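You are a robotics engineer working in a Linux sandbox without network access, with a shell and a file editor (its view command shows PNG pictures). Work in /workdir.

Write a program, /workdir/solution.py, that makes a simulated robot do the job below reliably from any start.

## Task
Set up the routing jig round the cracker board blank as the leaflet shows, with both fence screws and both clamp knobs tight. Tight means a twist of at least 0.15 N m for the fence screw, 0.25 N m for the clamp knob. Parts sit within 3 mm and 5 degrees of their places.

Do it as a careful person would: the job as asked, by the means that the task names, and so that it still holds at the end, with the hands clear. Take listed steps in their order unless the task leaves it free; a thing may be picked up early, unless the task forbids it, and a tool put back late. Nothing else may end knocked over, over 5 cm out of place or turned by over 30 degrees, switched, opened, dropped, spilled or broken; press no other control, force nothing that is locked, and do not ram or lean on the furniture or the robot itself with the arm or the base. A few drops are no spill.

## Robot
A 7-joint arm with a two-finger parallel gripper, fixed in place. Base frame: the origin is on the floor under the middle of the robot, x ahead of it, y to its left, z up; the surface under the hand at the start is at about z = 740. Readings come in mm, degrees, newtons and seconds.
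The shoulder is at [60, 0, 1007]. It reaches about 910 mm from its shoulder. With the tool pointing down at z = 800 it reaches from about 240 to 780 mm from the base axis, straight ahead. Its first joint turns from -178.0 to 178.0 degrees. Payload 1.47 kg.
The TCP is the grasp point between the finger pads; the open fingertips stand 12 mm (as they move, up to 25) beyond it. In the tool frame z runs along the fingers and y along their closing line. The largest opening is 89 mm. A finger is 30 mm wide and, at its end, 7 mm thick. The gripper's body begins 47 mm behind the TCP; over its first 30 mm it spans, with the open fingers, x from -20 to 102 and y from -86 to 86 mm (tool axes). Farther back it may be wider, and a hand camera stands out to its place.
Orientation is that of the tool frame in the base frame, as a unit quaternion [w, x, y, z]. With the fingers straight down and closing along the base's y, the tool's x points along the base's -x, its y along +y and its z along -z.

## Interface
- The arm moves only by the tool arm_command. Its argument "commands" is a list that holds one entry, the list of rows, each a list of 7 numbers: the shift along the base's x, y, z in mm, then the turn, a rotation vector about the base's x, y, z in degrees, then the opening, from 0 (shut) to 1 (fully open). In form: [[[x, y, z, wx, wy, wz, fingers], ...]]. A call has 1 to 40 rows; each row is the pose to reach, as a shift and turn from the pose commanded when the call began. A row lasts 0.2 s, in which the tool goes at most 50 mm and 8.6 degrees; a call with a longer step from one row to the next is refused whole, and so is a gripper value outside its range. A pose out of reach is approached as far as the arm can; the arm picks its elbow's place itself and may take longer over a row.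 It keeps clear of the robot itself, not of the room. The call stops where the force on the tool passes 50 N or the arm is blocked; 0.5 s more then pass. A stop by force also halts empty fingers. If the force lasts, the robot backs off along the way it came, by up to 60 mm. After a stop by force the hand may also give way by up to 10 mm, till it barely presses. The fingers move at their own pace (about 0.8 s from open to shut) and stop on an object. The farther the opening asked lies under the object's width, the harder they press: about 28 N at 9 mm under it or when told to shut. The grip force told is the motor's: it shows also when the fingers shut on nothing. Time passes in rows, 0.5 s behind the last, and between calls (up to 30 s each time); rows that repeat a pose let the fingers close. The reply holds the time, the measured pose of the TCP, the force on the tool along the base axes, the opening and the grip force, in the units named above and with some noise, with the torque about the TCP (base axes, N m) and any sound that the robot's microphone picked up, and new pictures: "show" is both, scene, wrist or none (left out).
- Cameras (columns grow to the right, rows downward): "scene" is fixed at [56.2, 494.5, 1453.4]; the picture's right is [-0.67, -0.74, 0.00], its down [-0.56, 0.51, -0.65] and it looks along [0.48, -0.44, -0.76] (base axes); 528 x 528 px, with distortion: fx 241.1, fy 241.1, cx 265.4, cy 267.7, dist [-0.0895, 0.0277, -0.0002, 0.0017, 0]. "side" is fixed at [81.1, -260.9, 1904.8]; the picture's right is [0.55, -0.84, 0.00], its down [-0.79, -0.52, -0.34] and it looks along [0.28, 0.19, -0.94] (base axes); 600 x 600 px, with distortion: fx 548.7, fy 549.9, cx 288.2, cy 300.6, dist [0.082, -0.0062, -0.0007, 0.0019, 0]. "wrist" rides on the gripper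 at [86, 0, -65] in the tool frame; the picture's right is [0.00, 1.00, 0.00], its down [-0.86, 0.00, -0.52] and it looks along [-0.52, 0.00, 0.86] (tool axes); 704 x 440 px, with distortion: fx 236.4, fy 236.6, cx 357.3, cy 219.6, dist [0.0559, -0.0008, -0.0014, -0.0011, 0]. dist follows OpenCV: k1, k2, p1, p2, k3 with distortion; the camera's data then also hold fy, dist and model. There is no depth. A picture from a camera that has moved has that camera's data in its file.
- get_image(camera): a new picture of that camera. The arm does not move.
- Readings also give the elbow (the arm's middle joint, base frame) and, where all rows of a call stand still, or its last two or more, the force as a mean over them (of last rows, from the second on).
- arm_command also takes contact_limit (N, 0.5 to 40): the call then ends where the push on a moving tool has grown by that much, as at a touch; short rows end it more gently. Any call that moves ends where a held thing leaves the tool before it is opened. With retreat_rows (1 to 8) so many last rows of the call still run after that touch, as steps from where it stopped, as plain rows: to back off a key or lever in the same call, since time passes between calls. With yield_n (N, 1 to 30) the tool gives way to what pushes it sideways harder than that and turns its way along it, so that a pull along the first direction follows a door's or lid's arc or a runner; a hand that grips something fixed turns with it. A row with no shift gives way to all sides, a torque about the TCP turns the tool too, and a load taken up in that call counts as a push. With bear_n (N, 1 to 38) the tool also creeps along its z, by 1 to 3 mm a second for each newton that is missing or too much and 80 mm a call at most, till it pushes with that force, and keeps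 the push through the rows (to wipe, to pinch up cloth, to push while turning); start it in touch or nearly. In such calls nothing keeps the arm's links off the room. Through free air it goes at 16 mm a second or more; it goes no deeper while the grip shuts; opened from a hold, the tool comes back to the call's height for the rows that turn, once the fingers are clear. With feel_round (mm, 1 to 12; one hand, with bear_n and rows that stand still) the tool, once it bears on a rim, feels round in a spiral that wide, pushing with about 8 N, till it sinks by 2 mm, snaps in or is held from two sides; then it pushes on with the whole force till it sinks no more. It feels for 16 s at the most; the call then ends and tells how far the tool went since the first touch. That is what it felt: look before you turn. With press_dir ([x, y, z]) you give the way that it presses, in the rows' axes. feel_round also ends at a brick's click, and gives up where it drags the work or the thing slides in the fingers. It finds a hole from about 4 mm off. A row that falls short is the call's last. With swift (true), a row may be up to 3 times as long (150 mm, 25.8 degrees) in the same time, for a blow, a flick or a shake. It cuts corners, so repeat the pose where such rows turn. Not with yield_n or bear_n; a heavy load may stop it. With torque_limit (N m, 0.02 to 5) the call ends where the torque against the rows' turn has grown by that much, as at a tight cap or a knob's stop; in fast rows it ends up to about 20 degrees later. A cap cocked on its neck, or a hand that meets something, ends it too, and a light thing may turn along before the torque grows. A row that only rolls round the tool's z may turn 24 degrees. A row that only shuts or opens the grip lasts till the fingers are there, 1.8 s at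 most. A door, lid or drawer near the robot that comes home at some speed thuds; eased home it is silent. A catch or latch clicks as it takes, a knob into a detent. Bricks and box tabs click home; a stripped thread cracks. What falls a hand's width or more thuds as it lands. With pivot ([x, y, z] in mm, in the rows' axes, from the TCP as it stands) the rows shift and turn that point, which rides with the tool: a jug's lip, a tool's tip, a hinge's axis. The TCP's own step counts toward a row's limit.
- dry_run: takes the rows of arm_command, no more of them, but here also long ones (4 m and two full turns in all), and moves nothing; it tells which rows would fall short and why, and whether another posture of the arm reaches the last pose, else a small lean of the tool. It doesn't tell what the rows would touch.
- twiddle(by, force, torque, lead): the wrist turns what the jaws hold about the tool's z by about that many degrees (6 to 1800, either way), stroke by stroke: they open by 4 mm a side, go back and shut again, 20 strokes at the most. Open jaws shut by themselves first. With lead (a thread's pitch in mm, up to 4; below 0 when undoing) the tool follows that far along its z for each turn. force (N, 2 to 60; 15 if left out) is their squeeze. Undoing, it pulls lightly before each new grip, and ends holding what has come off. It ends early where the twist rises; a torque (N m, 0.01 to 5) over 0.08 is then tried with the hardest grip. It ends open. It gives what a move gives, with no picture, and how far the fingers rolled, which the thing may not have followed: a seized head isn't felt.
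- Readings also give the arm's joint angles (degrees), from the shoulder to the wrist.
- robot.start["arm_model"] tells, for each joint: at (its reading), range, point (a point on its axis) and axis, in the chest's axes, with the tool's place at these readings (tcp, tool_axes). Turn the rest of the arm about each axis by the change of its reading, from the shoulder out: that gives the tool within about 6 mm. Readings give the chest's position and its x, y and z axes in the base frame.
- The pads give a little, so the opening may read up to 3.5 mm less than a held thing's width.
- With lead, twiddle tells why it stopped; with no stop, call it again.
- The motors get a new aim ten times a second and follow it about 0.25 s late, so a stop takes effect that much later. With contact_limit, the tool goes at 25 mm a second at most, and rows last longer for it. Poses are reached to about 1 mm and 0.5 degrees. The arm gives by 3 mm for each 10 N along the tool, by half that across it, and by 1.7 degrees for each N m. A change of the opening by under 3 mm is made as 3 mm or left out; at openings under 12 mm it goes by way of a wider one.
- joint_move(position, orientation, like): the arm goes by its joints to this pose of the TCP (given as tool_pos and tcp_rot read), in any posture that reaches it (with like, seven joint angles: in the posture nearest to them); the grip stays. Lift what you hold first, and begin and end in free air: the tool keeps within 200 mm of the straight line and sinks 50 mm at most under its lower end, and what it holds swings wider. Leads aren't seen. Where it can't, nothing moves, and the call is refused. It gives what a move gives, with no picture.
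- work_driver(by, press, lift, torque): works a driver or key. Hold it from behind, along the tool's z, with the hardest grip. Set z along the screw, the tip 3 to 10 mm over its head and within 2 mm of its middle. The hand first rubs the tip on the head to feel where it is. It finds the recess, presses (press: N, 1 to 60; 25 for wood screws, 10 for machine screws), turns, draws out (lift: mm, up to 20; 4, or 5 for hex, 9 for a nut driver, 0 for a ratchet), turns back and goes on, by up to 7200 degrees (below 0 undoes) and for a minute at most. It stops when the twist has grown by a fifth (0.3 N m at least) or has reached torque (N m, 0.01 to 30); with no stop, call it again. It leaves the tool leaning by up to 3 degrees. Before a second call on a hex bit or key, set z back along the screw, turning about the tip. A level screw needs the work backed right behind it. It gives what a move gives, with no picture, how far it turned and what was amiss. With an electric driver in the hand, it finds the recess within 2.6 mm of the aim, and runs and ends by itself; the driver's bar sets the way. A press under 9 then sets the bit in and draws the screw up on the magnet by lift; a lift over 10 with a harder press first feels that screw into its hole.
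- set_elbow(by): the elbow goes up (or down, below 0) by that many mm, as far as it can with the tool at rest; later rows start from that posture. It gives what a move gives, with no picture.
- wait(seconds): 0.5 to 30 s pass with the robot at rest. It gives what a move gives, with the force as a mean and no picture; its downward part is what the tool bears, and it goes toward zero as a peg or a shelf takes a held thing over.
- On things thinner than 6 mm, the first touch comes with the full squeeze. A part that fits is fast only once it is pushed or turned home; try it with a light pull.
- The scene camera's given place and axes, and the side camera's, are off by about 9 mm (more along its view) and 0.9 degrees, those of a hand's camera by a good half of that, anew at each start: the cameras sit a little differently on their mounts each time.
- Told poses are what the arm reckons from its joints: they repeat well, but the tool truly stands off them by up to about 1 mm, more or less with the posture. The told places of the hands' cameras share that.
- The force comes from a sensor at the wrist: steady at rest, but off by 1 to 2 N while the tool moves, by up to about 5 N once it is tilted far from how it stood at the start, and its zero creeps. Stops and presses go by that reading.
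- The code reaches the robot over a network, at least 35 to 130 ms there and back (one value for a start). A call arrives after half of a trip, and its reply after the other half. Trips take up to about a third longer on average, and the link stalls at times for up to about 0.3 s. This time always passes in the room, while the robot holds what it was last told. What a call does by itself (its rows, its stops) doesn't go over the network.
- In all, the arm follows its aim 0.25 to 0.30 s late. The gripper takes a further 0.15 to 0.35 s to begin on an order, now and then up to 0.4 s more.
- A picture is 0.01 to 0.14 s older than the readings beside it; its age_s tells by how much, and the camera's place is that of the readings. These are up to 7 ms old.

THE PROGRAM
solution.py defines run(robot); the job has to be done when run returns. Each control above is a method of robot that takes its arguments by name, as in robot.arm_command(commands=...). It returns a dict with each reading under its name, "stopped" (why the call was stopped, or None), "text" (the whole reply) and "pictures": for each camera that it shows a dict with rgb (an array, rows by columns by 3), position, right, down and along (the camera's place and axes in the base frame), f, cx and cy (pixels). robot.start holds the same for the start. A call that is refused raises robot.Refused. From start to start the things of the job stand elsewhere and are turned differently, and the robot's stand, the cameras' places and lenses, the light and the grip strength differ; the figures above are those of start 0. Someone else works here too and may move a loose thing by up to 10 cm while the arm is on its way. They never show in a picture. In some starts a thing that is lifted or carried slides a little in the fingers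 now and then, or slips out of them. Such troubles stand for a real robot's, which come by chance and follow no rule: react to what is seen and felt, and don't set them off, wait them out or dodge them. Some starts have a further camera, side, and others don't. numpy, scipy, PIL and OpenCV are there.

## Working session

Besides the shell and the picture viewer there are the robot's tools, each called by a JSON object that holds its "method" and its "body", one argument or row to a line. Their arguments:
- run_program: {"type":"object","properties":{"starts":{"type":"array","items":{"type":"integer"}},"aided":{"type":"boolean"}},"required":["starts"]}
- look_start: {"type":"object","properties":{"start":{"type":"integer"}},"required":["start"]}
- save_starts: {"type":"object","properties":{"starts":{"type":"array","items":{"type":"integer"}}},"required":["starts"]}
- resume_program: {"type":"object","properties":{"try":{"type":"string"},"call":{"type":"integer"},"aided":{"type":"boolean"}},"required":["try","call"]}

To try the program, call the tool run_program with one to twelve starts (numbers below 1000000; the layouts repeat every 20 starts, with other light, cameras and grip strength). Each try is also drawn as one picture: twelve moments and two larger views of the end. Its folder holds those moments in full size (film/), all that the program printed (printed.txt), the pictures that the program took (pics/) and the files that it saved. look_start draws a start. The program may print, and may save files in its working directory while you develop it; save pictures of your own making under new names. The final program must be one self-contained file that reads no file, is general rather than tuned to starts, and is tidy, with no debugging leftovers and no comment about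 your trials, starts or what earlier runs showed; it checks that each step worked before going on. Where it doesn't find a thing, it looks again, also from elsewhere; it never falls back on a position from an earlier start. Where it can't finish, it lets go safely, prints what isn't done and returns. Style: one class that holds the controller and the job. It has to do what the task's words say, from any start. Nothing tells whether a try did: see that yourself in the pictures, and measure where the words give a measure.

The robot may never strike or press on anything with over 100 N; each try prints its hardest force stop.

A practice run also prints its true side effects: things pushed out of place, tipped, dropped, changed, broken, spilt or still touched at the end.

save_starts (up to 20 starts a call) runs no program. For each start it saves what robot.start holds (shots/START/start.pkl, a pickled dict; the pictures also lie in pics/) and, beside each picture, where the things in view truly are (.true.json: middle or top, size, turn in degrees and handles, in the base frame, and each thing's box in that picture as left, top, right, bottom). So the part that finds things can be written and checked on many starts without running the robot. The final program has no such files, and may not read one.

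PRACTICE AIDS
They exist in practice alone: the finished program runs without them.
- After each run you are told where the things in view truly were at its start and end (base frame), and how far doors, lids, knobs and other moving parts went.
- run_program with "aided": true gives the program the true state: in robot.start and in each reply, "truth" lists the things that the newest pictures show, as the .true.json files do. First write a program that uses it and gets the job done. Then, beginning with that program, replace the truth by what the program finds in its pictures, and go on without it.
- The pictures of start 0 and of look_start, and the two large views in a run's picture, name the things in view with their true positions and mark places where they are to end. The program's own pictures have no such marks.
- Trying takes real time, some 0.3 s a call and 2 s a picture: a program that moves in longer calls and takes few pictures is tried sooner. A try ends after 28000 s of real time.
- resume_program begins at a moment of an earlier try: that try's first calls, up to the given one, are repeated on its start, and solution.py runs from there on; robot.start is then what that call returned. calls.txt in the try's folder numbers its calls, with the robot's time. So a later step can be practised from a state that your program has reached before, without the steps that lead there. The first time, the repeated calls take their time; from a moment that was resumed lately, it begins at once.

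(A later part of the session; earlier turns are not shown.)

```bash
cd /workdir; grep -n "def \|^class " dev/jig.py
```

```text
20:def disc(radius, x=0, y=0, lobes=0):
25:def slab(length, width, corner=0, x=0, y=0):
29:def turn(axis, angle):
33:def rotvec(matrix):
37:def rotation(vector):
41:def angle_between(first, second):
45:def wrap(angle, period=360):
49:def bearing(vector):
53:def slope(vector):
58:def ramp(value, zero, one):
62:def sample(image, pixels, mode=cv2.INTER_LINEAR):
158:def tipped(kind, angle):
163:def is_long(kind):
167:class Stuck(Exception):
171:class JigSetter:
174:    def __init__(self, robot):
200:    def thing(kind, p, R, layers=None):
205:    def outline_distance(outline, x, y):
211:    def distance(self, thing, points):
225:    def solid(self, kind):
237:    def contour(self, outline):
250:        def at(shift):
257:    def facet_edges(corners):
270:    def edges(self, kind):
289:    def underside(self, kind, R):
294:    def tip(width):
298:    def finger_boxes(self, width):
304:    def hand(self, width):
322:    def room(self, p, R, width, things, load=None):
335:    def top(self, part):
338:    def rise_over(self, part, p, R, width):
342:    def on_jig(self, x, y, z=0.0):
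347:    def note(self, reply):
356:    def forward(self, joints):
368:    def attitude(yaw, tilt):
372:    def wrist_turn(self, p, R):
376:    def inverse(self, p, R):
392:    def follow(self, poses, **options):
403:    def line(self, start, end, step):
416:    def glide(self, p, R=None, step=25.0, **options):
419:    def settle(self, p, R):
426:    def feel(self, p, R, force=4.0, step=1.5):
431:    def grip(self, width):
435:    def overhead(self):
439:    def routes(self, p, R):
445:        def lifted(at, axes, lift):
450:        def free(first, last):
464:    def fly(self, p, R, untangle=True):
485:    def traverse(self, p, R):
502:    def carry(self, p, R):
506:    def holding(self):
511:    def snap(self):
525:    def aim(self, view):
530:    def project(view, points):
541:    def in_picture(view, pixels):
545:    def plane(middle, R, half_length, half_width, cell):
550:    def prepare(self, view):
556:        def near(r, b, zero, one):
559:        def spread(image):
591:    def view_pose(self, target, yaw, tilt, distance, raised=0.0):
597:    def look_at(self, target, count, wide=False, ignore=None):
614:        def doubt(poses):
618:        def way(pose):
636:    def dark_spots(self, view, grid):
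643:    def match_base(self, view, height):
661:    def find_base(self):
676:    def place_base(self, base):
681:    def hole_pixel(self, view, middle, radius, search):
703:    def pattern_shift(self, view):
710:    def calibrate(self):
719:        def holes(x):
722:        def misses(x):
754:    def tint_map(self, views, tint, grid):
763:    def stencils(self, kind, tilt, cell):
779:    def propose(self, kind, views, middle, span, levels):
807:    def visible_edges(self, part, view, screens):
823:    def probe_edges(self, part, view, edges, silhouette, reach):
847:    def refine(self, guess, views, reaches=(5, 4, 3, 2, 1.5, 1.2), slack=(8, 8, 8, 12, 12, 12), frame=None):
877:    def at_rest(part):
883:    def measure(self, guess, views):
895:    def overlaps(self, part, other):
902:    def merit(thing):
906:    def within(self, p, middle, span):
909:    def over_base(self, p):
912:    def scan(self, views, middle, span, kinds):
942:    def loose(self, kind):
947:    def forget(self, *gone):
950:    def table_views(self, places, distances):
962:    def survey(self, views):
980:    def search_table(self, kind, closely):
988:    def inspect(self, part):
1005:    def find(self, kind, near=None, avoid=()):
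1009:            def tried(thing):
1012:            def rank(thing):
1033:    def grips(self, part, to_seat):
1059:    def hold_at(self, part, R, width, points, to_seat):
1077:        def clearance(things):
1093:    def holds(self, part, to_seat):
1113:    def crowding(self, p, R, widths, rise, part=None):
1123:    def setting(self, hold, poses, rise):
1139:    def plan(self, part, poses, to_seat):
1159:    def seat_poses(self, kind, seat):
1165:    def clearings(self, kind, R):
1174:        def gaps(things, points):
1188:    def stopovers(self, part, seats):
1204:    def open_ground(self, part, R):
1212:    def relay_goals(self, part, seats):
1224:    def plan_relay(self, part, seats):
1237:    def has_moved(self, part):
1245:    def lower_onto(self, hold):
1259:    def take(self, part, hold, check):
1281:    def load_pose(self):
1284:    def tool_for(self, p, R):
1289:    def push(self, rest, depth=0.0):
1294:    def rings(self, *sizes):
1302:    def travel(self, goal):
1307:    def insert(self, goal, drop):
1332:    def sink(self, p, R, rest):
1342:    def let_go(self, drop=0.0):
1352:    def put_down(self, goal):
1363:    def put_aside(self):
1373:    def recover(self, kind):
1385:    def bring_to_seat(self, hold):
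1396:    def deliver(self, hold, to_seat):
1407:    def roll(self, angle, step, lead=0.0, **options):
1416:    def twist(self):
1421:    def wind(self, torque, rest, step):
1433:    def spin(self, part, seat):
1467:    def key_arc(self, middle):
1479:    def gauge(self):
1494:        def slid(x):
1497:        def bearings(x):
1514:    def key_tip(self):
1518:    def drive(self, seat):
1555:    def in_seat(self, part, pose):
1567:    def seen_at(self, kind, pose):
1579:    def accept(self, part, pose):
1590:    def key_homes(self):
1598:    def stand_key(self, poses):
1602:    def relay(self, part, seats):
1610:    def make_room(self, part, seats):
1627:    def fit(self, kind, poses):
1653:    def fasten(self, kind, seat):
1670:    def tighten(self, seats):
1688:    def park(self):
1696:    def do_step(self, kind, seats):
1705:    def work(self):
1720:def run(robot):
```

```bash
cd /workdir; sed -n 1,510p dev/jig.py
```

```text
"""Set up the routing jig round the cracker board blank, in the order of the leaflet.

The hand camera finds the jig's base by its holes and is calibrated on them. Each part is
proposed by its colour, measured by fitting the edges of its model in several views, taken
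with a planned grip, felt into its seat and checked there by eye. Lengths are in mm and
angles in degrees. The jig's frame has its origin in the middle of the base's top, x along
the base and y away from the robot.
"""
import itertools
from types import SimpleNamespace as Record

import cv2
import numpy as np
from scipy import ndimage
from scipy.optimize import least_squares
from scipy.spatial import ConvexHull
from scipy.spatial.transform import Rotation


def disc(radius, x=0, y=0, lobes=0):
    """An outline as (x, y, half length, half width, corner radius, height of six lobes)."""
    return x, y, radius, radius, radius, lobes


def slab(length, width, corner=0, x=0, y=0):
    return x, y, length / 2, width / 2, corner, 0


def turn(axis, angle):
    return Rotation.from_euler(axis, angle, degrees=True).as_matrix()


def rotvec(matrix):
    return Rotation.from_matrix(matrix).as_rotvec(degrees=True)


def rotation(vector):
    return Rotation.from_rotvec(vector, degrees=True).as_matrix()


def angle_between(first, second):
    return np.linalg.norm(rotvec(first @ second.T))


def wrap(angle, period=360):
    return (angle + period / 2) % period - period / 2


def bearing(vector):
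    return np.degrees(np.arctan2(vector[1], vector[0]))


def slope(vector):
    """The angle of a unit vector from the vertical."""
    return np.degrees(np.arccos(np.clip(vector[2], -1, 1)))


def ramp(value, zero, one):
    return np.clip((value - zero) / (one - zero), 0, 1)


def sample(image, pixels, mode=cv2.INTER_LINEAR):
    values = cv2.remap(image, pixels.astype(np.float32), None, mode, borderMode=cv2.BORDER_REPLICATE)
    return values.astype(np.float32)


UP = np.array([0.0, 0.0, 1.0])
DOWNWARD = np.diag([1.0, -1.0, -1.0])
FULL_OPENING = 89.0
THREAD_PITCH = 1.25
KEY_LENGTH = 87.0  # from the middle of the hex key's handle to its tip
KEY_CORNERS = np.array([np.multiply(corner, signs) for corner in ((38, 6, 5), (34, 10, 5), (34, 6, 9))
                        for signs in itertools.product((-1, 1), repeat=3)])

BASE_HOLES = np.array([(-210, -15, 0), (210, -15, 0), (-148.5, -15, 0), (-90, -55.5, 0),
                       (90, -55.5, 0), (-45, 57, 0), (45, 57, 0)], float)
BASE_HOLE_RADII = (5.4, 5.4, 5.4, 5.4, 5.4, 7.0, 7.0)
# The heights of the table, the parts boards, the base, the blank and the seated template.
LEVELS = (-20, -11, 0, 20, 32)
TABLE_SPAN = (620, 260)  # how far from the base's middle things may lie

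# A shape is a stack of layers: (bottom, top, outline, holes...). Parts are gripped by the first.
SHAPES = {
    "fence": [(-10, 10, slab(210, 52, 2), disc(4.5, -85, -12), disc(4.5, 85, -12),
               disc(4.5, -45, 13.5), disc(4.5, 45, 13.5))],
    "blank": [(-10, 10, slab(280, 64, 1))],
    "template": [(-6, 6, slab(280, 113, 5), slab(220, 42, 14, 0, -5.5),
                  disc(4.5, -85, 41), disc(4.5, 85, 41))],
    "bar": [(-8, 8, slab(104, 28, 5), disc(4.4))],
    "knob": [(-1, 13, disc(19.1, lobes=3.3), disc(4.3)), (-13, -1, disc(10.7), disc(4.3))],
    "post": [(-9.5, 22.5, disc(11)), (-22.5, -9.5, disc(5))],
    "peg": [(-1, 14, disc(7.7)), (-14, -1, disc(5))],
    "screw": [(9, 17, disc(6.3)), (-17, 9, disc(3.6))],
    "socket": [(-6.5, 6.5, disc(11), disc(5))],
    "key": [(-5, 5, slab(76, 20, 6)), (5, 9, slab(68, 12)), (-9, -5, slab(68, 12)),
            (-KEY_LENGTH, -9, disc(3.2))],
    "key holder": [(0, 41, disc(11), disc(5))],
    "spacers": [(-18, -6, slab(280, 113))],
    "leaflet foot": [(0, 2, slab(420, 24))],
    "leaflet": [(0, 305, slab(440, 160, 0, 0, 75))],
    "base": [(-20, 0, slab(464, 190, 10), *(disc(5.4, x, y) for x, y, _ in BASE_HOLES))],
    "fittings": [(0, 66, disc(4, -176, -15)), (0, 66, disc(4, 176, -15)), (0, 35, disc(4, -85, 31.5)),
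                 (0, 35, disc(4, 85, 31.5)), (0, 20, slab(18, 50, 0, 149.5, -15))],
    "table": [(-60, -20, slab(3000, 3000))],
    "beside the table": [(-60, 170, slab(400, 2000, 0, -835, 0))],
}

# What is looked for: its colour, how many there are, the turn after which it looks the same
# (0 if it is round), the tilts at which it can rest, and the step of the search in yaw.
LOOKS = {
    "fence": Record(tint="red", count=1, period=360, rests=(0,), step=3),
    "blank": Record(tint="beech", count=1, period=180, rests=(0,), step=3),
    "template": Record(tint="ply", count=1, period=360, rests=(0,), step=3),
    "key": Record(tint="orange", count=1, period=180, rests=(0, 94, 180), step=10),
    "bar": Record(tint="blue", count=2, period=180, rests=(0,), step=6),
    "knob": Record(tint="dark", count=2, period=60, rests=(0, 55, 90, 180), step=12),
    "post": Record(tint="white", count=2, period=0, rests=(0, 90, 180), step=15),
    "peg": Record(tint="brass", count=3, period=0, rests=(0, 90, 180), step=20),
    "screw": Record(tint="dark", count=2, period=0, rests=(0, 83), step=15),
    "socket": Record(tint="brown", count=7, period=0, rests=(0,), step=360),
    "leaflet foot": Record(tint="paper", count=1, period=180, rests=(0,), step=3),
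}
SCANNED = [kind for kind in LOOKS if kind != "leaflet foot"]
DOUBTFUL, SURE = 0.25, 0.42  # scores of a fit

# How a part is handled, in its own frame: the middle (y) and width of what is gripped, the
# height that the fingers must stay above once it rests in its seat, how far it travels from
# first meeting the seat to resting there, and how much of that it may fall when it is let go.
HANDLING = {
    "fence": Record(middle=0, width=52, ledge=-10, travel=35, fall=0),
    "screw": Record(middle=0, width=13, ledge=4, travel=21, fall=12),
    "peg": Record(middle=0, width=16, ledge=-1, travel=13, fall=8),
    "blank": Record(middle=0, width=64, ledge=10, travel=20, fall=13),
    "template": Record(middle=36, width=41, ledge=-6, travel=15, fall=6),
    "post": Record(middle=0, width=22, ledge=-9.5, travel=13, fall=8),
    "bar": Record(middle=0, width=28, ledge=-20, travel=34, fall=0),
    "knob": Record(middle=0, width=39, ledge=-20, travel=11, fall=0),
    "key": Record(middle=0, width=20, ledge=-40, travel=41, fall=0),
}
# Threaded parts: how far they sink while they are turned home, how far above their middle the
# fingertips stay when they are home, and the twist to end on in N m.
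THREADS = {"screw": Record(sink=5, tips=10.3, torque=0.26), "knob": Record(sink=7, tips=-4, torque=0.39)}
PRESSING = {"bear_n": 4.5, "press_dir": [0, 0, -1]}  # how the key bears on a screw

# The leaflet's steps: the kind of part and where the middle of each ends, in the jig's frame.
STEPS = [
    ("fence", [(0, 43.5, 10)]),
    ("screw", [(45, 57, 11), (-45, 57, 11)]),
    ("peg", [(-148.5, -15, 1), (-90, -55.5, 1), (90, -55.5, 1)]),
    ("blank", [(0, -15, 10)]),
    ("template", [(0, -9.5, 26)]),
    ("post", [(-210, -15, 9.5), (210, -15, 9.5)]),
    ("bar", [(-176, -15, 40), (176, -15, 40)]),
    ("knob", [(-176, -15, 61), (176, -15, 61)]),
]


def tipped(kind, angle):
    """The turn by which a part falls over."""
    return turn("x" if kind == "key" else "y", angle)


def is_long(kind):
    return SHAPES[kind][0][2][2] > 60


class Stuck(Exception):
    """The job cannot go on."""


class JigSetter:
    """The controller of the arm and the job that it does."""

    def __init__(self, robot):
        self.robot = robot
        self.note(robot.start)
        self.opening = min(self.width / FULL_OPENING, 1.0)
        model, chest = robot.start["arm_model"], np.array(robot.start["chest position"])
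        axes = np.array(model["axis"], float)
        self.arm = Record(at=np.array(model["at"]), range=np.array(model["range"]),
                          points=np.array(model["point"]) + chest,
                          axes=axes / np.linalg.norm(axes, axis=1, keepdims=True),
                          tcp=np.array(model["tcp"]) + chest, R=np.array(model["tool_axes"]).T)
        self.shoulder = self.arm.points[1]
        self.mount = np.zeros(6)  # the hand camera's shift and turn from its told place
        self.cast = None          # the colour of the base, which other colours are judged by
        self.jig = None           # the base, whose pose is the jig's frame
        self.floors = []          # surfaces that things lie on
        self.things = []          # everything else that stands about
        self.held = None          # the part in the hand, posed in the tool's frame
        self.gripped = 0.0        # the opening at which the fingers closed on that part
        self.dead_ends = []       # sightings that a close look did not bear out
        self.bad_holds = []       # grips that did not bring their part to its goal
        self.dice = np.random.default_rng(0)
        self.cache = {}

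    # ------------------------------------------------------------------ shapes

    @staticmethod
    def thing(kind, p, R, layers=None):
        return Record(kind=kind, p=np.array(p, float), R=R, layers=layers or SHAPES[kind],
                      seated=False, score=0.0, fresh=True)

    @staticmethod
    def outline_distance(outline, x, y):
        cx, cy, length, width, corner, lobes = outline
        u, v = abs(x - cx) - length + corner, abs(y - cy) - width + corner
        d = np.hypot(np.maximum(u, 0), np.maximum(v, 0)) + np.minimum(np.maximum(u, v), 0) - corner
        return d + lobes * np.cos(6 * np.arctan2(y, x)) if lobes else d

    def distance(self, thing, points):
        """The signed distance of points from a thing."""
        local = (points - thing.p) @ thing.R
        x, y, z = local[..., 0], local[..., 1], local[..., 2]
        nearest = np.inf
        for bottom, top, outline, *holes in thing.layers:
            side = self.outline_distance(outline, x, y)
            for hole in holes:
                side = np.maximum(side, -self.outline_distance(hole, x, y))
            face = np.maximum(bottom - z, z - top)
            outside = np.hypot(np.maximum(side, 0), np.maximum(face, 0))
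            nearest = np.minimum(nearest, outside + np.minimum(np.maximum(side, face), 0))
        return nearest

    def solid(self, kind):
        """Points that fill a part, in its own frame."""
        if ("solid", kind) not in self.cache:
            layers = SHAPES[kind]
            length, width = (layers[0][2][i] + layers[0][2][5] for i in (2, 3))
            step = np.clip(length / 30, 1, 2.5)
            spans = (-length, length), (-width, width), (layers[-1][0], max(layer[1] for layer in layers))
            axes = [np.linspace(a, b, int((b - a) / step) + 2) for a, b in spans]
            grid = np.stack(np.meshgrid(*axes), -1).reshape(-1, 3)
            self.cache["solid", kind] = grid[self.distance(self.thing(kind, 0, np.eye(3)), grid) < 0.1]
        return self.cache["solid", kind]

    def contour(self, outline):
        """Evenly spaced points on an outline, and its outward normals at and between them."""
        rays = np.exp(1j * np.linspace(0, 2 * np.pi, 4000))
        middle = complex(*outline[:2])
        inner, outer = np.zeros(4000), np.full(4000, outline[2] + outline[3] + 5.0)
        for _ in range(18):
            radius = (inner + outer) / 2
            line = middle + radius * rays
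            outside = self.outline_distance(outline, line.real, line.imag) > 0
            inner, outer = np.where(outside, inner, radius), np.where(outside, radius, outer)
        run = np.r_[0, np.cumsum(abs(np.diff(line)))]
        count = int(run[-1] / np.clip(outline[2] / 25, 1, 3))

        def at(shift):
            return np.interp((np.arange(count) + shift) * run[-1] / count, run, line, period=run[-1])

        chords = [at(shift + 0.2) - at(shift - 0.2) for shift in (0, -0.5, 0.5)]
        return [np.c_[q.real, q.imag, np.zeros(count)] for q in [at(0)] + [-1j * c / abs(c) for c in chords]]

    @staticmethod
    def facet_edges(corners):
        """The edge points of a convex body with flat faces, in the form of edges()."""
        hull, rows = ConvexHull(corners), []
        for face, (ends, others) in enumerate(zip(hull.simplices, hull.neighbors)):
            for index, other in enumerate(others):
                normals = hull.equations[[face, other], :3]
                if face < other and normals[0] @ normals[1] < 0.99:
                    a, b = corners[np.delete(ends, index)]
                    length = np.linalg.norm(b - a)
                    rows += [np.r_[a + (b - a) * run / length, (b - a) / length, normals.ravel(), 0, 0]
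                             for run in np.arange(0.8, length - 0.5, 0.6 if length < 20 else 1.5)]
        return np.array(rows)

    def edges(self, kind):
        """A part's edge points: place, tangent, both faces' normals, is a rim, is a hole's."""
        if ("edges", kind) not in self.cache:
            rows = [self.facet_edges(KEY_CORNERS)] if kind == "key" else []
            for bottom, top, *outlines in SHAPES[kind][3 * len(rows):]:
                for index, outline in enumerate(outlines):
                    points, normal, before, after = self.contour(outline)
                    one, hole = np.ones((len(points), 1)), index > 0
                    for z, face in ((bottom, -UP), (top, UP)):
                        rows.append(np.hstack([points + z * UP, np.cross(UP, normal), one * face,
                                               -normal if hole else normal, one, one * hole]))
                    spacing = np.clip(outline[2] / 25, 1, 3)
                    for z in [] if hole else np.arange(bottom + 1, top - 0.5, spacing):
                        rows.append(np.hstack([points + z * UP, one * UP, before, after, 0 * one, 0 * one]))
            rows = np.vstack(rows)
            beside = rows[:, :3] + 0.3 * (rows[:, 6:9] + rows[:, 9:12])
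            self.cache["edges", kind] = rows[self.distance(self.thing(kind, 0, np.eye(3)), beside) > 0.2]
        return self.cache["edges", kind]

    def underside(self, kind, R):
        """How far a part's lowest point lies under its middle."""
        return -(self.edges(kind)[:, :3] @ R[2]).min()

    @staticmethod
    def tip(width):
        """How far the fingertips stand beyond the TCP."""
        return np.sqrt(55 ** 2 - (width / 2 - 8.5) ** 2) - 30

    def finger_boxes(self, width):
        tip, half = self.tip(width), width / 2
        links = ((15, half, half + 7.5, tip - 20, tip), (15, half, half + 16, tip - 40, tip - 20),
                 (18, half, half + 33, tip - 67, tip - 40), (20, 0, half + 42, -95, -44))
        return [((-x, x), (side * y0, side * y1), (z0, z1)) for x, y0, y1, z0, z1 in links for side in (1, -1)]

    def hand(self, width):
        """Points on the hand in the tool's frame, each with the room that it should keep."""
        key = "hand", round(width)
        if key not in self.cache:
            boxes = self.finger_boxes(round(width)) + [
                ((-22, 22), (-52, 52), (-77, -47)), ((-38, 38), (-52, 52), (-150, -77)),
                ((20, 103), (-25, 25), (-110, -47)), ((-50, 50), (-50, 50), (-300, -150))]
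            steps = (4, 4, 6, 6, 9, 9, 9, 9, 9, 10, 9, 25)
            rooms = (0, 0, 1.5, 1.5, 4, 4, 4, 4, 4, 6, 6, 15)
            rows = []
            for box, step, room in zip(boxes, steps, rooms):
                axes = [np.linspace(a, b, int(abs(b - a) / step) + 2) for a, b in box]
                grid = np.stack(np.meshgrid(*axes), -1).reshape(-1, 3)
                skin = grid[(abs(grid[:, :, None] - np.array(box)) < 1e-6).any((1, 2))]
                rows.append(np.c_[skin, np.full(len(skin), room)])
            self.cache[key] = np.vstack(rows)
        return self.cache[key]

    def room(self, p, R, width, things, load=None):
        """The least spare room between the hand, with its load, and the things."""
        body = self.hand(width)
        if load is not None:
            points = load.p + self.solid(load.kind)[::7] @ load.R.T
            body = np.vstack([body, np.c_[points, np.zeros(len(points))]])
        points, least = p + body[:, :3] @ R.T, 50.0
        middle = p - 60 * R[:, 2]
        for thing in things:
            if self.distance(thing, middle) < 260:
                least = min(least, (self.distance(thing, points) - body[:, 3]).min())
        return least

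    def top(self, part):
        return part.p[2] + self.underside(part.kind, -part.R)

    def rise_over(self, part, p, R, width):
        """How far the hand has to rise from a pose to stand well clear above a part."""
        return max(self.top(part) + 22 - (p + self.hand(width)[:, :3] @ R.T)[:, 2].min(), 30)

    def on_jig(self, x, y, z=0.0):
        return self.jig.p + self.jig.R @ (x, y, z)

    # ------------------------------------------------------------------ the arm

    def note(self, reply):
        self.reply = reply
        self.p = np.array(reply["tool_pos"], float)
        self.R = Rotation.from_quat(np.roll(reply["tcp_rot"], -1)).as_matrix()
        self.joints = np.array(reply["joint angles"], float)
        self.width = reply["width"]
        self.force = np.array(reply["wrist_force"], float)
        return reply

    def forward(self, joints):
        """The tool's pose and Jacobian at these joint angles."""
        turns = Rotation.from_rotvec(self.arm.axes * (joints - self.arm.at)[:, None], degrees=True)
        R, shift, axes, points = np.eye(3), np.zeros(3), [], []
        for axis, point, step in zip(self.arm.axes, self.arm.points, turns.as_matrix()):
            axes.append(R @ axis)
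            points.append(R @ point + shift)
            shift, R = shift + R @ (point - step @ point), R @ step
        p, axes = R @ self.arm.tcp + shift, np.array(axes)
        return p, R @ self.arm.R, np.vstack([np.cross(axes, p - points).T, 200 * axes.T])

    @staticmethod
    def attitude(yaw, tilt):
        """The tool pointing down with its camera toward yaw; a tilt above 0 lowers the camera."""
        return turn("z", yaw) @ turn("y", tilt) @ DOWNWARD

    def wrist_turn(self, p, R):
        """The tool's yaw, counted from the direction in which the arm reaches out."""
        return wrap(bearing(R[:, 1]) + 90 - bearing(p - self.shoulder))

    def inverse(self, p, R):
        """The joint angles for a pose with the elbow up, or None if it is out of easy reach."""
        joints = np.array([bearing(p - self.shoulder), 0, 0, 110, 0, 70, -self.wrist_turn(p, R)])
        free = [0, 1, 3, 4, 5, 6]
        for _ in range(15):
            at, axes, jacobian = self.forward(joints)
            error = np.r_[p - at, 200 * np.radians(rotvec(R @ axes.T))]
            if np.linalg.norm(error) < 0.5:
                low = self.arm.range[:, 0] + (10, 10, 0, 24, 10, 103, 20)
                high = self.arm.range[:, 1] - (10, 10, 0, 9, 10, 10, 20)
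                return joints if ((low < joints) & (joints < high)).all() else None
            jacobian = jacobian[:, free]
            step = np.degrees(np.linalg.solve(jacobian.T @ jacobian + 25 * np.eye(6), jacobian.T @ error))
            joints[free] += step * min(1, 30 / abs(step).max())
        return None

    def follow(self, poses, **options):
        """Runs through poses, one to a row; tells whether the last one was reached."""
        size = 40 if "contact_limit" in options else 20
        for first in range(0, len(poses), size):
            part = poses[first:first + size]
            rows = [[float(n) for n in (*(p - self.p), *rotvec(R @ self.R.T), self.opening)] for p, R in part]
            self.note(self.robot.arm_command(commands=[rows], **options))
            if self.reply["stopped"] or np.linalg.norm(self.p - part[-1][0]) > 4:
                return False
        return True

    def line(self, start, end, step):
        """Poses along a straight line, with the wrist turning the way that its joint allows."""
        (p0, R0), (p1, R1) = start, end
        yaw0, yaw1 = (bearing(p - self.shoulder) + self.wrist_turn(p, R) for p, R in (start, end))
        if np.linalg.norm(rotvec(R1 @ R0.T)) < 20:
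            yaw1 = yaw0 + wrap(yaw1 - yaw0)
        rest = turn("z", -yaw0) @ R0
        lean = rotvec(turn("z", -yaw1) @ R1 @ rest.T)
        count = int(max(np.linalg.norm(p1 - p0) / step, np.hypot(yaw1 - yaw0, np.linalg.norm(lean)) / 7)) + 1
        return [(p0 + f * (p1 - p0), turn("z", yaw0 + f * (yaw1 - yaw0))
                 @ Rotation.from_rotvec(f * lean, degrees=True).as_matrix() @ rest)
                for f in np.arange(1, count + 1) / count]

    def glide(self, p, R=None, step=25.0, **options):
        return self.follow(self.line((self.p, self.R), (p, self.R if R is None else R), step), **options)

    def settle(self, p, R):
        """Goes to a nearby pose as exactly as the arm can."""
        for _ in range(4):
            if np.linalg.norm(self.p - p) < 0.3 and np.linalg.norm(rotvec(R @ self.R.T)) < 0.25:
                break
            self.follow(self.line((self.p, self.R), (p, R), 15) + [(p, R)])

    def feel(self, p, R, force=4.0, step=1.5):
        """Creeps to a pose, or till it touches something; tells how far short it stopped."""
        self.glide(p, R, step, contact_limit=force)
        return np.linalg.norm(self.p - p)

    def grip(self, width):
        self.opening = float(np.clip(width / FULL_OPENING, 0, 1))
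        self.follow([(self.p, self.R)] * 2)

    def overhead(self):
        """A pose high over the jig."""
        return self.on_jig(0, -60, 260), self.attitude(bearing(self.jig.p - self.shoulder), 0)

    def routes(self, p, R):
        """Ways to a pose by the joints, round or over what is in the way, as poses and postures."""
        things = self.things + self.floors
        need = min(12.0, self.room(self.p, self.R, self.width, things, self.held) - 2,
                   self.room(p, R, self.width, things, self.held) - 2)

        def lifted(at, axes, lift):
            inward = (self.shoulder - at) * (1, 1, 0)
            inward *= ramp(np.linalg.norm(inward), 420, 600) / 700
            return [(at + lift * (UP + inward), axes)] if lift else []

        def free(first, last):
            shares = np.linspace(0, 1, int(abs(last - first).max() / 3) + 2)
            poses = (self.forward(first + f * (last - first))[:2] for f in shares)
            return all(self.room(*pose, self.width, things, self.held) >= need for pose in poses)

        detours = [[]] if self.jig is None else [[], [self.overhead()]]
        lifts = (0, 0), (60, 0), (0, 60), (60, 60), (130, 130), (0, 130), (220, 220)
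        for detour, (leave, arrive) in itertools.product(detours, lifts):
            poses = lifted(self.p, self.R, leave) + detour + lifted(p, R, arrive) + [(p, R)]
            postures = [self.inverse(*pose) for pose in poses]
            if all(joints is not None for joints in postures) and all(
                    map(free, [self.joints] + postures, postures)):
                yield zip(poses, postures)

    def fly(self, p, R, untangle=True):
        """Goes to a pose by the joints; tells whether it did."""
        if self.inverse(p, R) is None:
            return False
        for route in itertools.islice(self.routes(p, R), 4):
            try:
                for (at, axes), joints in route:
                    quaternion = np.roll(Rotation.from_matrix(axes).as_quat(), 1)
                    self.note(self.robot.joint_move(position=at.tolist(), orientation=quaternion.tolist(),
                                                    like=joints.tolist()))
                    if self.reply["stopped"]:
                        return False
                return True
            except self.robot.Refused:
                continue
        posture = self.inverse(self.p, self.R)
        if untangle and self.jig is not None and (posture is None or abs(posture - self.joints).max() > 20):
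            self.traverse(*self.overhead())
            return self.fly(p, R, False)
        return False

    def traverse(self, p, R):
        """Goes to a pose along straight lines, no higher than it has to; tells whether it did."""
        things = self.things + self.floors
        start = self.p, self.R
        need = min(12.0, self.room(*start, self.width, things, self.held) - 1,
                   self.room(p, R, self.width, things, self.held) - 1)
        abreast = self.on_jig(0.8 * self.jig.R[:, 0] @ (self.p - self.jig.p), -30)
        for height, detour in itertools.product(np.arange(0, 200, 12) + max(self.p[2], p[2]), (False, True)):
            corners = [(np.r_[self.p[:2], height], self.R), (np.r_[p[:2], height], R), (p, R)]
            if detour:
                corners.insert(1, (np.r_[abreast[:2], height], self.R))
            poses = sum((self.line(a, b, 30) for a, b in zip([start] + corners, corners)), [])
            if all(self.room(*pose, self.width, things, self.held) >= need for pose in poses) and all(
                    np.linalg.norm(at - 247 * axes[:, 2] - self.shoulder) < 722 for at, axes in poses):
                return self.follow(poses)
        return False

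    def carry(self, p, R):
        """Takes the held part to a pose; tells whether it is there and still held."""
        return self.holding() and (self.traverse(p, R) or self.holding() and self.fly(p, R)) and self.holding()

    def holding(self):
        return self.held is not None and self.width > 0.6 * self.gripped

    # ------------------------------------------------------------------ pictures
```

```bash
cd /workdir; sed -n 895,1405p dev/jig.py
```

```text
    def overlaps(self, part, other):
        if part.kind == other.kind and np.linalg.norm(part.p - other.p) < 14:
            return True
        points = part.p + self.solid(part.kind)[::11] @ part.R.T
        return (self.distance(other, points) < (-1 if other.kind in LOOKS else -3)).mean() > 0.12

    @staticmethod
    def merit(thing):
        """Which of two overlapping fits is believed: a knob's lobes look like screws."""
        return thing.score + 0.4 * (thing.kind == "knob" and thing.score > 0.35)

    def within(self, p, middle, span):
        return (abs((p - middle) @ self.jig.R)[..., :2] <= span).all(-1)

    def over_base(self, p):
        return self.within(p, self.jig.p, SHAPES["base"][0][2][2:4])

    def scan(self, views, middle, span, kinds):
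        """Brings what is known of the loose things within a span of a place up to date."""
        seated = [thing.kind for thing in self.things if thing.seated]
        levels = LEVELS[:3 + ("fence" in seated) + ("template" in seated)]
        for kind in kinds:
            count = LOOKS[kind].count - seated.count(kind)
            if count == 0:
                continue
            old = [thing for thing in self.loose(kind) if self.within(thing.p, middle, span)]
            self.forget(*old)
            fits = [self.measure(guess, views) for guess in old + self.propose(kind, views, middle, span, levels)]
            for thing in old:
                thing.score, thing.fresh = min(0.85 * thing.score, SURE), False
            for fit in sorted(fits + old, key=lambda fit: -fit.score):
                if fit.score < DOUBTFUL or not self.within(fit.p, self.jig.p, TABLE_SPAN):
                    continue
                rivals = [thing for thing in self.things + self.floors if self.overlaps(fit, thing)]
                if all(rival.kind in LOOKS and not rival.seated and self.merit(rival) < self.merit(fit)
                       for rival in rivals):
                    self.forget(*rivals)
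                    self.things.append(fit)
            self.forget(*(thing for thing in self.loose(kind)[count:]
                          if thing.score < SURE or self.within(thing.p, middle, span)))
        board = self.jig.p[2] + LEVELS[1]
        for key in self.loose("key")[:1]:
            upright = slope(key.R[:, 2]) < 15 and abs(key.p[2] - KEY_LENGTH - board) < 8
            if upright and key.fresh and not self.over_base(key.p):
                self.forget(*self.loose("key holder"))
                self.things.append(self.thing("key holder", np.r_[key.p[:2], board], self.at_rest(key)))

    def loose(self, kind):
        """The things of a kind that are not in their seats, the surest first."""
        return sorted((thing for thing in self.things if thing.kind == kind and not thing.seated),
                      key=lambda thing: -thing.score)

    def forget(self, *gone):
        self.things = [thing for thing in self.things if not any(thing is other for other in gone)]

    def table_views(self, places, distances):
        views = []
        for x, y in places:
            target = self.on_jig(x, y, -10)
            out = bearing(target - self.shoulder)
            for distance, tilt, yaw in itertools.product(distances, (-20, -35, -50, 0), (0, 60, -60)):
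                pose = self.view_pose(target, out + yaw, tilt, distance)
                if self.room(pose.p, pose.R, 0, self.things) > 14 and self.fly(pose.p, pose.R):
                    views.append(self.snap())
                    break
        return views

    def survey(self, views):
        """Finds the leaflet, the parts boards and all that lies on the table."""
        feet = self.propose("leaflet foot", views, self.on_jig(0, 215), (150, 100), [-20])
        feet = [foot for foot in feet if abs(wrap(bearing(foot.R[:, 0]) - bearing(self.jig.R[:, 0]), 180)) < 25]
        foot = feet[0] if feet else self.thing("leaflet foot", self.on_jig(0, 145, -20), self.jig.R)
        facing = foot.R * np.sign(foot.R[:, 1] @ self.jig.R[:, 1]) ** np.array([1, 1, 0])
        self.things.append(self.thing("leaflet", foot.p - 12 * facing[:, 1], facing @ turn("x", -27)))
        places = [(230, -150), (460, -130), (460, 30), (280, 30), (-250, -130), (-470, -100), (-420, 70)]
        views = views + self.table_views(places, (335,))
        for side in (-1, 1):
            grid = self.plane(self.on_jig(side * 410, 20, -11), self.jig.R, 190, 260, 2)
            green = cv2.morphologyEx(np.uint8(self.tint_map(views, "green", grid) > 0.6), cv2.MORPH_OPEN, np.ones((4, 4)))
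            if green.sum() > 500:
                middle, size, yaw = cv2.minAreaRect(grid[green > 0][:, :2].astype(np.float32))
                self.floors.append(self.thing("board", (*middle, self.jig.p[2]), turn("z", yaw),
                                              [(-20, -11, slab(size[0] + 4, size[1] + 4))]))
        self.scan(views, self.on_jig(0, 10), (600, 250), SCANNED)

    def search_table(self, kind, closely):
        """Looks the whole table over again for a part that is missing."""
        self.grip(0)
        rows = ((-170, -40, 110), (-480, -320, -160, 0, 160, 320, 480)) if closely else ((-130, 60), (-440, -150, 150, 440))
        places = [(x, y) for i, x in enumerate(rows[1]) for y in rows[0][::1 - 2 * (i % 2)]]
        views = self.table_views(places, (260, 330) if closely else (330, 380))
        self.scan(views, self.on_jig(0, 30), (600, 270), SCANNED if not closely else [kind])

    def inspect(self, part):
        """Measures a part closely where it is thought to be; None if it is not seen there."""
        small = not is_long(part.kind)
        views = self.look_at(part.p, 3, not small, part)
        if len(views) < 2:
            return None
        crowded = small and not self.over_base(part.p)
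        neighbours = [kind for kind in SCANNED if not is_long(kind)]
        self.scan(views, part.p, (70, 70), neighbours if crowded else [part.kind])
        found = [thing for thing in self.loose(part.kind)
                 if thing.fresh and thing.score >= SURE and np.linalg.norm(thing.p - part.p) < 30]
        if found:
            return min(found, key=lambda thing: np.linalg.norm(thing.p - part.p))
        self.forget(part)
        self.scan(views, part.p, (160, 160), [part.kind])
        return None

    def find(self, kind, near=None, avoid=()):
        """A loose part of a kind, measured closely; the one nearest to a place if that is given."""
        searches = 0
        for _ in range(14):
            def tried(thing):
                return sum(np.linalg.norm(thing.p - p) < 12 for other, p in self.dead_ends if other == kind)

            def rank(thing):
                return (any(np.linalg.norm(thing.p - p) < 12 for p in avoid), tried(thing), thing.score < SURE,
                        np.linalg.norm(thing.p - (self.jig.p if near is None else near)))

            sighting = min((thing for thing in self.loose(kind) if tried(thing) < 2), key=rank, default=None)
            if sighting is not None:
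                part = self.inspect(sighting)
                if part is not None:
                    return part
                self.dead_ends.append((kind, sighting.p))
            elif searches < 3:
                self.forget(*self.loose(kind))
                self.search_table(kind, closely=searches > 0)
                self.dead_ends = [entry for entry in self.dead_ends if entry[0] != kind]
                searches += 1
            else:
                break
        raise Stuck(f"no loose {kind} was found")

    # ------------------------------------------------------------------ planning a move

    def grips(self, part, to_seat):
        """Where the fingers can close on a part: their line, the width, the points met, the cost."""
        how, layers = HANDLING[part.kind], SHAPES[part.kind]
        period, R = LOOKS[part.kind].period, part.R
        lying = period == 0 and abs(R[2, 2]) < 0.98
        if lying:
            R = R @ turn("z", bearing(R[2]))
        for spin in range(0, 360, {0: 15, 60: 30}.get(period, 180)):
            frame = R @ turn("z", spin)
            if abs(frame[2, 1]) > 0.2:
                continue
            on_lobes = period == 60 and spin % 60 == 0
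            columns = (0,) if period == 0 or on_lobes else (-11, 0, 11)
            for index, (bottom, top, outline, *_) in enumerate(layers[:1 + (lying and not to_seat)]):
                points = np.array([[(x, 0, z) for z in np.arange(bottom + 0.5, top)] for x in columns])
                yield (frame[:, 1], 2 * outline[2] if index else how.width + 6 * on_lobes,
                       part.p + how.middle * R[:, 1] + points @ frame.T, 5 * (on_lobes or index))
        if part.kind == "key" and abs(R[2, 2]) < 0.5 and abs(R[2, 0]) < 0.2:
            points = np.array([[(0, y, z) for z in np.arange(-8.5, 9)] for y in (-6, 0, 6)])
            for side in (1, -1):
                yield side * R[:, 0], 2 * layers[0][2][2], part.p + points @ R.T, 0
        if lying and not to_seat and abs(R[2, 2]) < 0.4:
            for side in (1, -1):
                across = side * R[:, 2] * (1, 1, 0) / np.linalg.norm(R[:2, 2])
                yield across, 2 * layers[0][1] + 1, part.p + np.arange(-3.5, 4)[None, :, None] * UP, 8

    def hold_at(self, part, R, width, points, to_seat):
        """The best place for the tool, turned to R, to grip these points of a part; or None."""
        how, tip, middle = HANDLING[part.kind], self.tip(width), points.mean((0, 1))
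        x, z = np.meshgrid(np.arange(-14, 15, 2.0), tip - np.arange(-3, 22, 0.75))
        offsets = np.c_[x.ravel(), 0 * x.ravel(), z.ravel()]
        inside = (points - middle) @ R + offsets[:, None, None]
        depth = np.minimum(15 - abs(inside[..., 0]), tip - inside[..., 2])
        hold = (ramp(depth, 0, 4) * (inside[..., 2] > tip - 26)).sum(2).mean(1)
        rim = [(x, tip) for x in (-15, -7.5, 0, 7.5, 15)] + [(x, tip - back) for x in (-15, 15) for back in (7, 14)]
        shut, wide = ((middle - offsets @ R.T)[:, None]
                      + np.array([(x, side * y, z) for x, z in rim for side in (1, -1)]) @ R.T
                      for y in (width / 2, width / 2 + 11))
        drop = np.maximum(how.ledge + 1.2 - ((shut - part.p) @ part.R[:, 2]).min(1), 0) * to_seat
        good = (hold > 3.2) & (drop <= how.fall)
        if not good.any():
            return None
        offsets, hold, drop, tips = offsets[good], hold[good], drop[good], np.hstack([shut[good], wide[good]])

        def clearance(things):
            near = [thing for thing in things if self.distance(thing, middle) < width / 2 + 45]
            return np.min([np.full(len(tips), 20.0)] + [self.distance(thing, tips).min(1) for thing in near], 0)

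        gap, room = clearance(self.floors), clearance(self.things)
        costs = 1.5 * np.maximum(min(0.85 * points.shape[1], 17 if to_seat else 9) - hold, 0) + 0.4 * drop
        costs += 0.12 * abs(offsets[:, 0] + 6 * (part.kind == "key")) + 0.3 * np.maximum(3 - gap, 0)
        costs += 0.02 * abs(tip - offsets[:, 2] - (14 if part.kind == "key" else -3))
        costs[(gap < 0.8) | (room < 0.8) | (clearance([part]) < -1.3)] = np.inf
        best = (costs + 0.8 * np.maximum(7 - room, 0)).argmin()
        if np.isinf(costs[best]):
            return None
        p = middle - R @ offsets[best]
        return Record(p=p, R=R, width=width, load=self.thing(part.kind, (part.p - p) @ R, R.T @ part.R),
                      drop=drop[best], gap=gap[best], spare=np.clip(hold[best] - 4, 1.2, 3.5), cost=costs[best])

    def holds(self, part, to_seat):
        """Poses of the tool that grip a part well, each as deep as is useful; the best first."""
        options = []
        for across, width, points, cost in self.grips(part, to_seat):
            ahead = np.cross(across, UP) / np.linalg.norm(across[:2])
            level = np.column_stack([ahead, across, np.cross(ahead, across)])
            for tilt in (0, -10, 10, -20, 20, -30, 30, -38, -45, -50, -55, -59, -63):
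                R = level @ turn("y", tilt) @ DOWNWARD
                seated = part.R.T @ R
                if to_seat and (slope(-seated[:, 2]) > 64 or seated[2, 0] < -0.6):
                    continue
                hold = self.inverse(part.p - 20 * R[:, 2], R) is not None and self.hold_at(part, R, width, points, to_seat)
                if hold:
                    hold.cost += cost + abs(tilt) / 12 + abs(self.wrist_turn(hold.p, R)) / 120
                    hold.cost += 8 * (part.kind == "key" and seated[2, 0] > -0.1)  # its tip is hidden
                    hold.cost += sum(4 for bad in self.bad_holds
                                     if np.linalg.norm(bad.p - hold.p) < 15 and angle_between(bad.R, R) < 20)
                    options.append(hold)
        return sorted(options, key=lambda option: option.cost)

    def crowding(self, p, R, widths, rise, part=None):
        """The cost of the room round a pose and above it; infinite if the hand cannot go there."""
        if self.room(p, R, widths[0], self.floors) < 0.2 or any(self.inverse(p + lift * UP, R) is None for lift in (0, rise)):
            return np.inf
        room = self.room(p, R, widths[0], self.things)
        for lift in np.linspace(0, rise, 4):
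            if room > 0.5:
                room = min(room, self.room(p + lift * UP, R, widths[1], self.things + [part] * (part is not None)))
        return 0.8 * max(7 - room, 0) if room > 0.5 else np.inf

    def setting(self, hold, poses, rise):
        """The cheapest way to bring a held part into one of the poses: cost, place and turn."""
        options = []
        for p, R in poses:
            axes = R @ hold.load.R.T
            if abs(axes[2, 1]) < 0.25:
                wrist = self.wrist_turn(p, axes)
                options.append(((abs(wrist - self.wrist_turn(hold.p, hold.R)) + abs(wrist)) / 120, p, R, axes))
        best = np.inf, None, None
        for cost, p, R, axes in sorted(options, key=lambda option: option[0]):
            if cost < best[0]:
                at = p + hold.drop * UP - axes @ hold.load.p
                cost += self.crowding(at, axes, (hold.width, hold.width + 8), rise)
                best = min(best, (cost, p, R), key=lambda option: option[0])
        return best

    def plan(self, part, poses, to_seat):
        """The cheapest way to take a part and bring it into one of the poses, if any are given; or None."""
        known, best = self.things, None
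        self.forget(part)
        for hold in self.holds(part, to_seat):
            if best is not None and hold.cost > best.cost - 1.5:
                break
            hold.rise = max(self.rise_over(part, hold.p, hold.R, hold.width), 55 * (part.kind == "key"))
            cost, hold.opening = min(
                (self.crowding(hold.p, hold.R, (hold.width, opening), hold.rise, part), opening)
                for opening in hold.width + np.array([16, 11, 7]))
            hold.cost += cost
            if poses and hold.cost < (best.cost if best else np.inf):
                cost, *hold.goal = self.setting(hold, poses, HANDLING[part.kind].travel + 20)
                hold.cost += cost
            if hold.cost < (best.cost if best else np.inf):
                best = hold
        self.things = known
        return best

    def seat_poses(self, kind, seat):
        """The poses in which a part rests in its seat, before any thread is turned."""
        p = self.on_jig(*seat) + (THREADS[kind].sink if kind in THREADS else 0) * UP
        step = LOOKS[kind].period if LOOKS[kind].period >= 180 else 15
        return [(p, self.jig.R @ turn("z", spin)) for spin in range(0, 360, step)]

    def clearings(self, kind, R):
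        """Sets of poses for a part, tilted like R, on free level ground; first near the jig's middle."""
        halves = SHAPES[kind][0][2][2:4] if is_long(kind) else (25, 25)
        patch = self.plane(np.zeros(3), self.jig.R, halves[0] + 10, halves[1] + 10, 10).reshape(-1, 3)
        square = turn("z", bearing(self.jig.R[:, 0]) - bearing(R[:, 0])) @ R
        turns = [turn("z", yaw) @ square for yaw in range(0, 360, 180 if is_long(kind) else 15)]
        places = itertools.product(range(-480, 481, 40), range(-135, 106, 40))
        used = []

        def gaps(things, points):
            return np.min([self.distance(thing, points) for thing in things], 0)

        for (x, y), level in itertools.product(sorted(places, key=lambda xy: np.hypot(*xy)), LEVELS[:3]):
            ground = self.on_jig(x, y, level + 1) + patch
            if (all(np.hypot(x - a, y - b) > 75 for a, b in used)
                    and (abs(gaps(self.floors, ground) - 1) < 0.5).mean() > 0.97
                    and gaps(self.things, ground + 5 * UP).min() > 12):
                used.append((x, y))
                p = self.on_jig(x, y, level + self.underside(kind, R))
                bodies = [p + self.solid(kind)[::11] @ axes.T for axes in turns]
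                yield [(p, axes) for axes, body in zip(turns, bodies)
                       if gaps(self.things, body).min() > 10 and gaps(self.floors, body).min() > -1]

    def stopovers(self, part, seats):
        """Poses on free ground from which a part can be seated: first those that forgive a small turn."""
        known, safe, tight = self.things, [], []
        self.forget(part, *(key for key in self.loose("key") if self.over_base(key.p)))
        for poses in itertools.islice(self.clearings(part.kind, self.at_rest(part)), 16):
            ways = [self.plan(self.thing(part.kind, *pose), seats, True) for pose in poses]
            costs = np.array([way.cost if way else np.inf for way in ways] or [np.inf])
            worst = np.max([costs, np.roll(costs, 1), np.roll(costs, -1)], 0)
            if np.isfinite(worst.min()):
                safe.append([pose for pose, cost in zip(poses, worst) if cost < worst.min() + 3])
            tight += [pose for pose, way in zip(poses, ways) if way]
            if len(safe) == 2:
                break
        self.things = known
        return sum(safe, []), tight

    def open_ground(self, part, R):
        """Poses for a part, tilted like R, on the first few clearings."""
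        known = self.things
        self.forget(part)
        poses = sum(itertools.islice(self.clearings(part.kind, R), 5), [])
        self.things = known
        return poses

    def relay_goals(self, part, seats):
        """Sets of poses to lay a part down in, those first that bring it nearest to being seated."""
        rest = self.at_rest(part)
        if part.R[2, 2] > -0.7:
            yield from self.stopovers(part, seats) if seats else ()
        else:
            spins = [turn("z", spin) for spin in range(0, 360, LOOKS[part.kind].period or 15)]
            for angle in (90, 110) if part.kind in ("knob", "key") else (90, 60):
                poses = self.open_ground(part, rest @ tipped(part.kind, angle))
                yield [(p, axes @ spin) for p, axes in poses[::2] for spin in spins]
        yield [(p, axes) for p, axes in self.open_ground(part, rest) if np.linalg.norm(p - part.p) > 60]

    def plan_relay(self, part, seats):
        """A way to lay a part down where, and so that, it is easier to take to its seat; or None."""
        if not self.plan(part, None, False):
            return None
        for poses in filter(None, self.relay_goals(part, seats)):
            for fall in (0, 4, 9):
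                hold = self.plan(part, [(p + fall * UP, axes) for p, axes in poses], False)
                if hold:
                    return hold
        return None

    # ------------------------------------------------------------------ handling

    def has_moved(self, part):
        """Whether a last look from above the grip fails to show the part where it was measured."""
        view, known = self.snap(), self.things
        self.forget(part)
        again = self.refine(part, [view], (3, 2, 1.5, 1.2), (4, 4, 0.3, 1, 1, 3))
        self.things = known
        return again.score < DOUBTFUL or np.linalg.norm(again.p - part.p) > (8 if is_long(part.kind) else 3)

    def lower_onto(self, hold):
        """Lowers the open fingers round a part, just clear of the ground; tells whether they got there."""
        self.feel(hold.p + 5 * UP, hold.R, 4, 4)
        if self.p[2] > hold.p[2] + 7:
            return False
        self.settle(hold.p + 4 * UP, hold.R)
        for force in (3, 5):
            self.feel(hold.p - (hold.gap + 1.5 if hold.gap < 2.2 else 0) * UP, hold.R, force, 0.7)
            if self.p[2] < hold.p[2] + 1.2:
                if self.reply["stopped"]:
                    self.settle(np.r_[hold.p[:2], self.p[2] + min(hold.gap, 1.5)], hold.R)
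                return True
        return self.p[2] < hold.p[2] + hold.spare

    def take(self, part, hold, check):
        """Grips a part and lifts it; tells whether it is in the hand."""
        above = hold.p + hold.rise * UP
        if not self.fly(above, hold.R):
            return False
        self.grip(hold.opening)
        self.settle(above, hold.R)
        if check and self.has_moved(part):
            return False
        if self.lower_onto(hold):
            astray = ((hold.p - self.p) * (1, 1, 0)) @ hold.R * (1, 0, 1)
            self.grip(0)
            if -4.5 < self.width - hold.width < 3 or abs(self.width - HANDLING[part.kind].width + 1.5) < 3:
                self.forget(part)
                self.held, self.gripped = self.thing(part.kind, hold.load.p + astray, hold.load.R), self.width
                if part.kind == "template" and not self.loose("spacers"):
                    self.things.append(self.thing("spacers", part.p, part.R))
            else:
                self.grip(hold.opening)
        self.feel(self.p + hold.rise * UP, hold.R, 25, 5)
        return self.held is not None

    def load_pose(self):
        return self.thing(self.held.kind, self.p + self.R @ self.held.p, self.R @ self.held.R)

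    def tool_for(self, p, R):
        """The pose of the tool that puts the held part at a pose."""
        axes = R @ self.held.R.T
        return p - axes @ self.held.p, axes

    def push(self, rest, depth=0.0):
        """The force on the tool, less that at rest, when it is told to stand deeper by so much."""
        self.follow([(self.p - depth * UP, self.R)] * 3)
        return self.force - rest

    def rings(self, *sizes):
        """Level offsets to try: for each radius and count a ring of them, visited criss-cross."""
        offsets = []
        for radius, count in sizes:
            shares = np.argsort(np.argsort(np.arange(count) * 0.382 % 1)) / count + self.dice.random()
            offsets += [turn("z", 360 * share) @ (radius, 0, 0) for share in shares]
        return offsets

    def travel(self, goal):
        """How far the held part goes from first meeting a seat to resting there."""
        in_fence = self.held.kind == "key" and self.over_base(goal[0])
        return LEVELS[3] if in_fence else HANDLING[self.held.kind].travel

    def insert(self, goal, drop):
        """Feels the held part into its seat, down to where it is let go; tells whether it went in."""
        travel = self.travel(goal)
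        ring = self.rings((1.2, 6), (2.3, 10), (3.5, 14))
        aim, guided = np.zeros(3), 0
        for probe in range(len(ring)):
            if probe % 6 == 0:
                self.settle(*self.tool_for(goal[0] + (travel + 14) * UP, goal[1]))
                rest = self.push(0)
                p, R = self.tool_for(*goal)
                self.settle(p + aim + (travel + 14) * UP, R)
                self.feel(p + aim + (travel + 4) * UP, R, 3, 2)
            if not self.holding():
                return False
            self.settle(np.r_[(p + aim)[:2], self.p[2] + 3 * bool(self.reply["stopped"] or probe % 6)], R)
            self.feel(p + aim + (travel - 4.5) * UP, R, 3.5, 0.7)
            push = self.push(rest, 1.2 * bool(self.reply["stopped"]))
            if self.p[2] < p[2] + travel - 3.3:
                return self.sink(p + drop * UP, R, rest)
            side = np.linalg.norm(push[:2])
            guided = guided + 1 if side > max(0.35 * push[2], 1.0) and guided < 2 else 0
            aim = aim + 0.8 * push * (1, 1, 0) / side if guided else ring.pop(0)
            self.follow([(self.p + 3 * UP, R)])
        return False

    def sink(self, p, R, rest):
        """Lowers a part that has entered its seat, giving way sideways where it binds."""
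        for force in (6, 9, 14, 18):
            self.follow([(self.p + 0.2 * self.push(rest, 1.2 * (force > 6)) * (1, 1, 0), self.R)])
            self.feel(np.r_[self.p[:2], p[2] - 0.6], self.R, force, 1.5)
            if self.p[2] < p[2] + (1.5 if force < 9 else 6):
                break
        self.follow([(self.p + self.push(rest) * (0.15, 0.15, 0.2), self.R)])
        return self.holding() and self.p[2] < p[2] + 8

    def let_go(self, drop=0.0):
        """Opens the hand and lifts it clear; the part is then expected under where it was held."""
        part = self.load_pose()
        self.held = None
        self.grip(self.width + 11)
        self.feel(self.p + self.rise_over(part, self.p, self.R, self.width) * UP, self.R, 12, 5)
        part.p, part.score = part.p - drop * UP, SURE
        self.things.append(part)
        return part

    def put_down(self, goal):
        """Lays the held part on level ground; tells whether it came that far."""
        p, R = self.tool_for(*goal)
        if not self.carry(p + 25 * UP, R):
            return False
        self.feel(p + 6 * UP, R, 3, 3)
        if not self.reply["stopped"]:
            self.feel(p - 12 * UP, R, 3, 0.7)
        self.follow([(self.p + 1.2 * UP, self.R)])
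        return True

    def put_aside(self):
        """Frees the hand of a part that did not go in."""
        self.feel(self.p + (HANDLING[self.held.kind].travel + 10) * UP, self.R, 25, 5)
        hold = Record(p=self.p, R=self.R, width=self.width + 2, load=self.held, drop=6)
        for poses in itertools.islice(self.clearings(self.held.kind, self.load_pose().R), 12):
            cost, *goal = self.setting(hold, poses, 30)
            if not self.holding() or (np.isfinite(cost) and self.put_down(goal)):
                return
        self.feel(self.p - 150 * UP, self.R, 3, 3)

    def recover(self, kind):
        """Looks round under the hand for a part that has left it."""
        lost = self.load_pose()
        self.held = None
        below = np.r_[lost.p[:2], self.jig.p[2]]
        self.feel(self.p + 40 * UP, self.R, 12, 5)
        self.things.append(self.thing("lost part", below, lost.R, [(-20, 55, SHAPES[kind][0][2])]))
        views = self.look_at(below, 3, True)
        self.forget(*self.loose("lost part"))
        self.scan(views, below, (200, 200), [kind])
        return below

    def bring_to_seat(self, hold):
        """Carries the held part over its seat and feels it in; tells whether it went in."""
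        key = self.held.kind == "key"
        for _ in range(3 if key else 1):
            if key:
                self.gauge()
            above = self.tool_for(hold.goal[0] + (self.travel(hold.goal) + 14) * UP, hold.goal[1])
            if self.carry(*above) and self.insert(hold.goal, hold.drop):
                return True
        return False

    def deliver(self, hold, to_seat):
        """Brings the held part to a plan's goal; tells whether it got there, and where to look for it."""
        done = self.bring_to_seat(hold) if to_seat else self.put_down(hold.goal)
        if not done and self.holding():
            self.put_aside()
        if not self.holding():
            return False, self.recover(self.held.kind)
        return done, self.let_go(hold.drop * done).p

    # ------------------------------------------------------------------ threads
```

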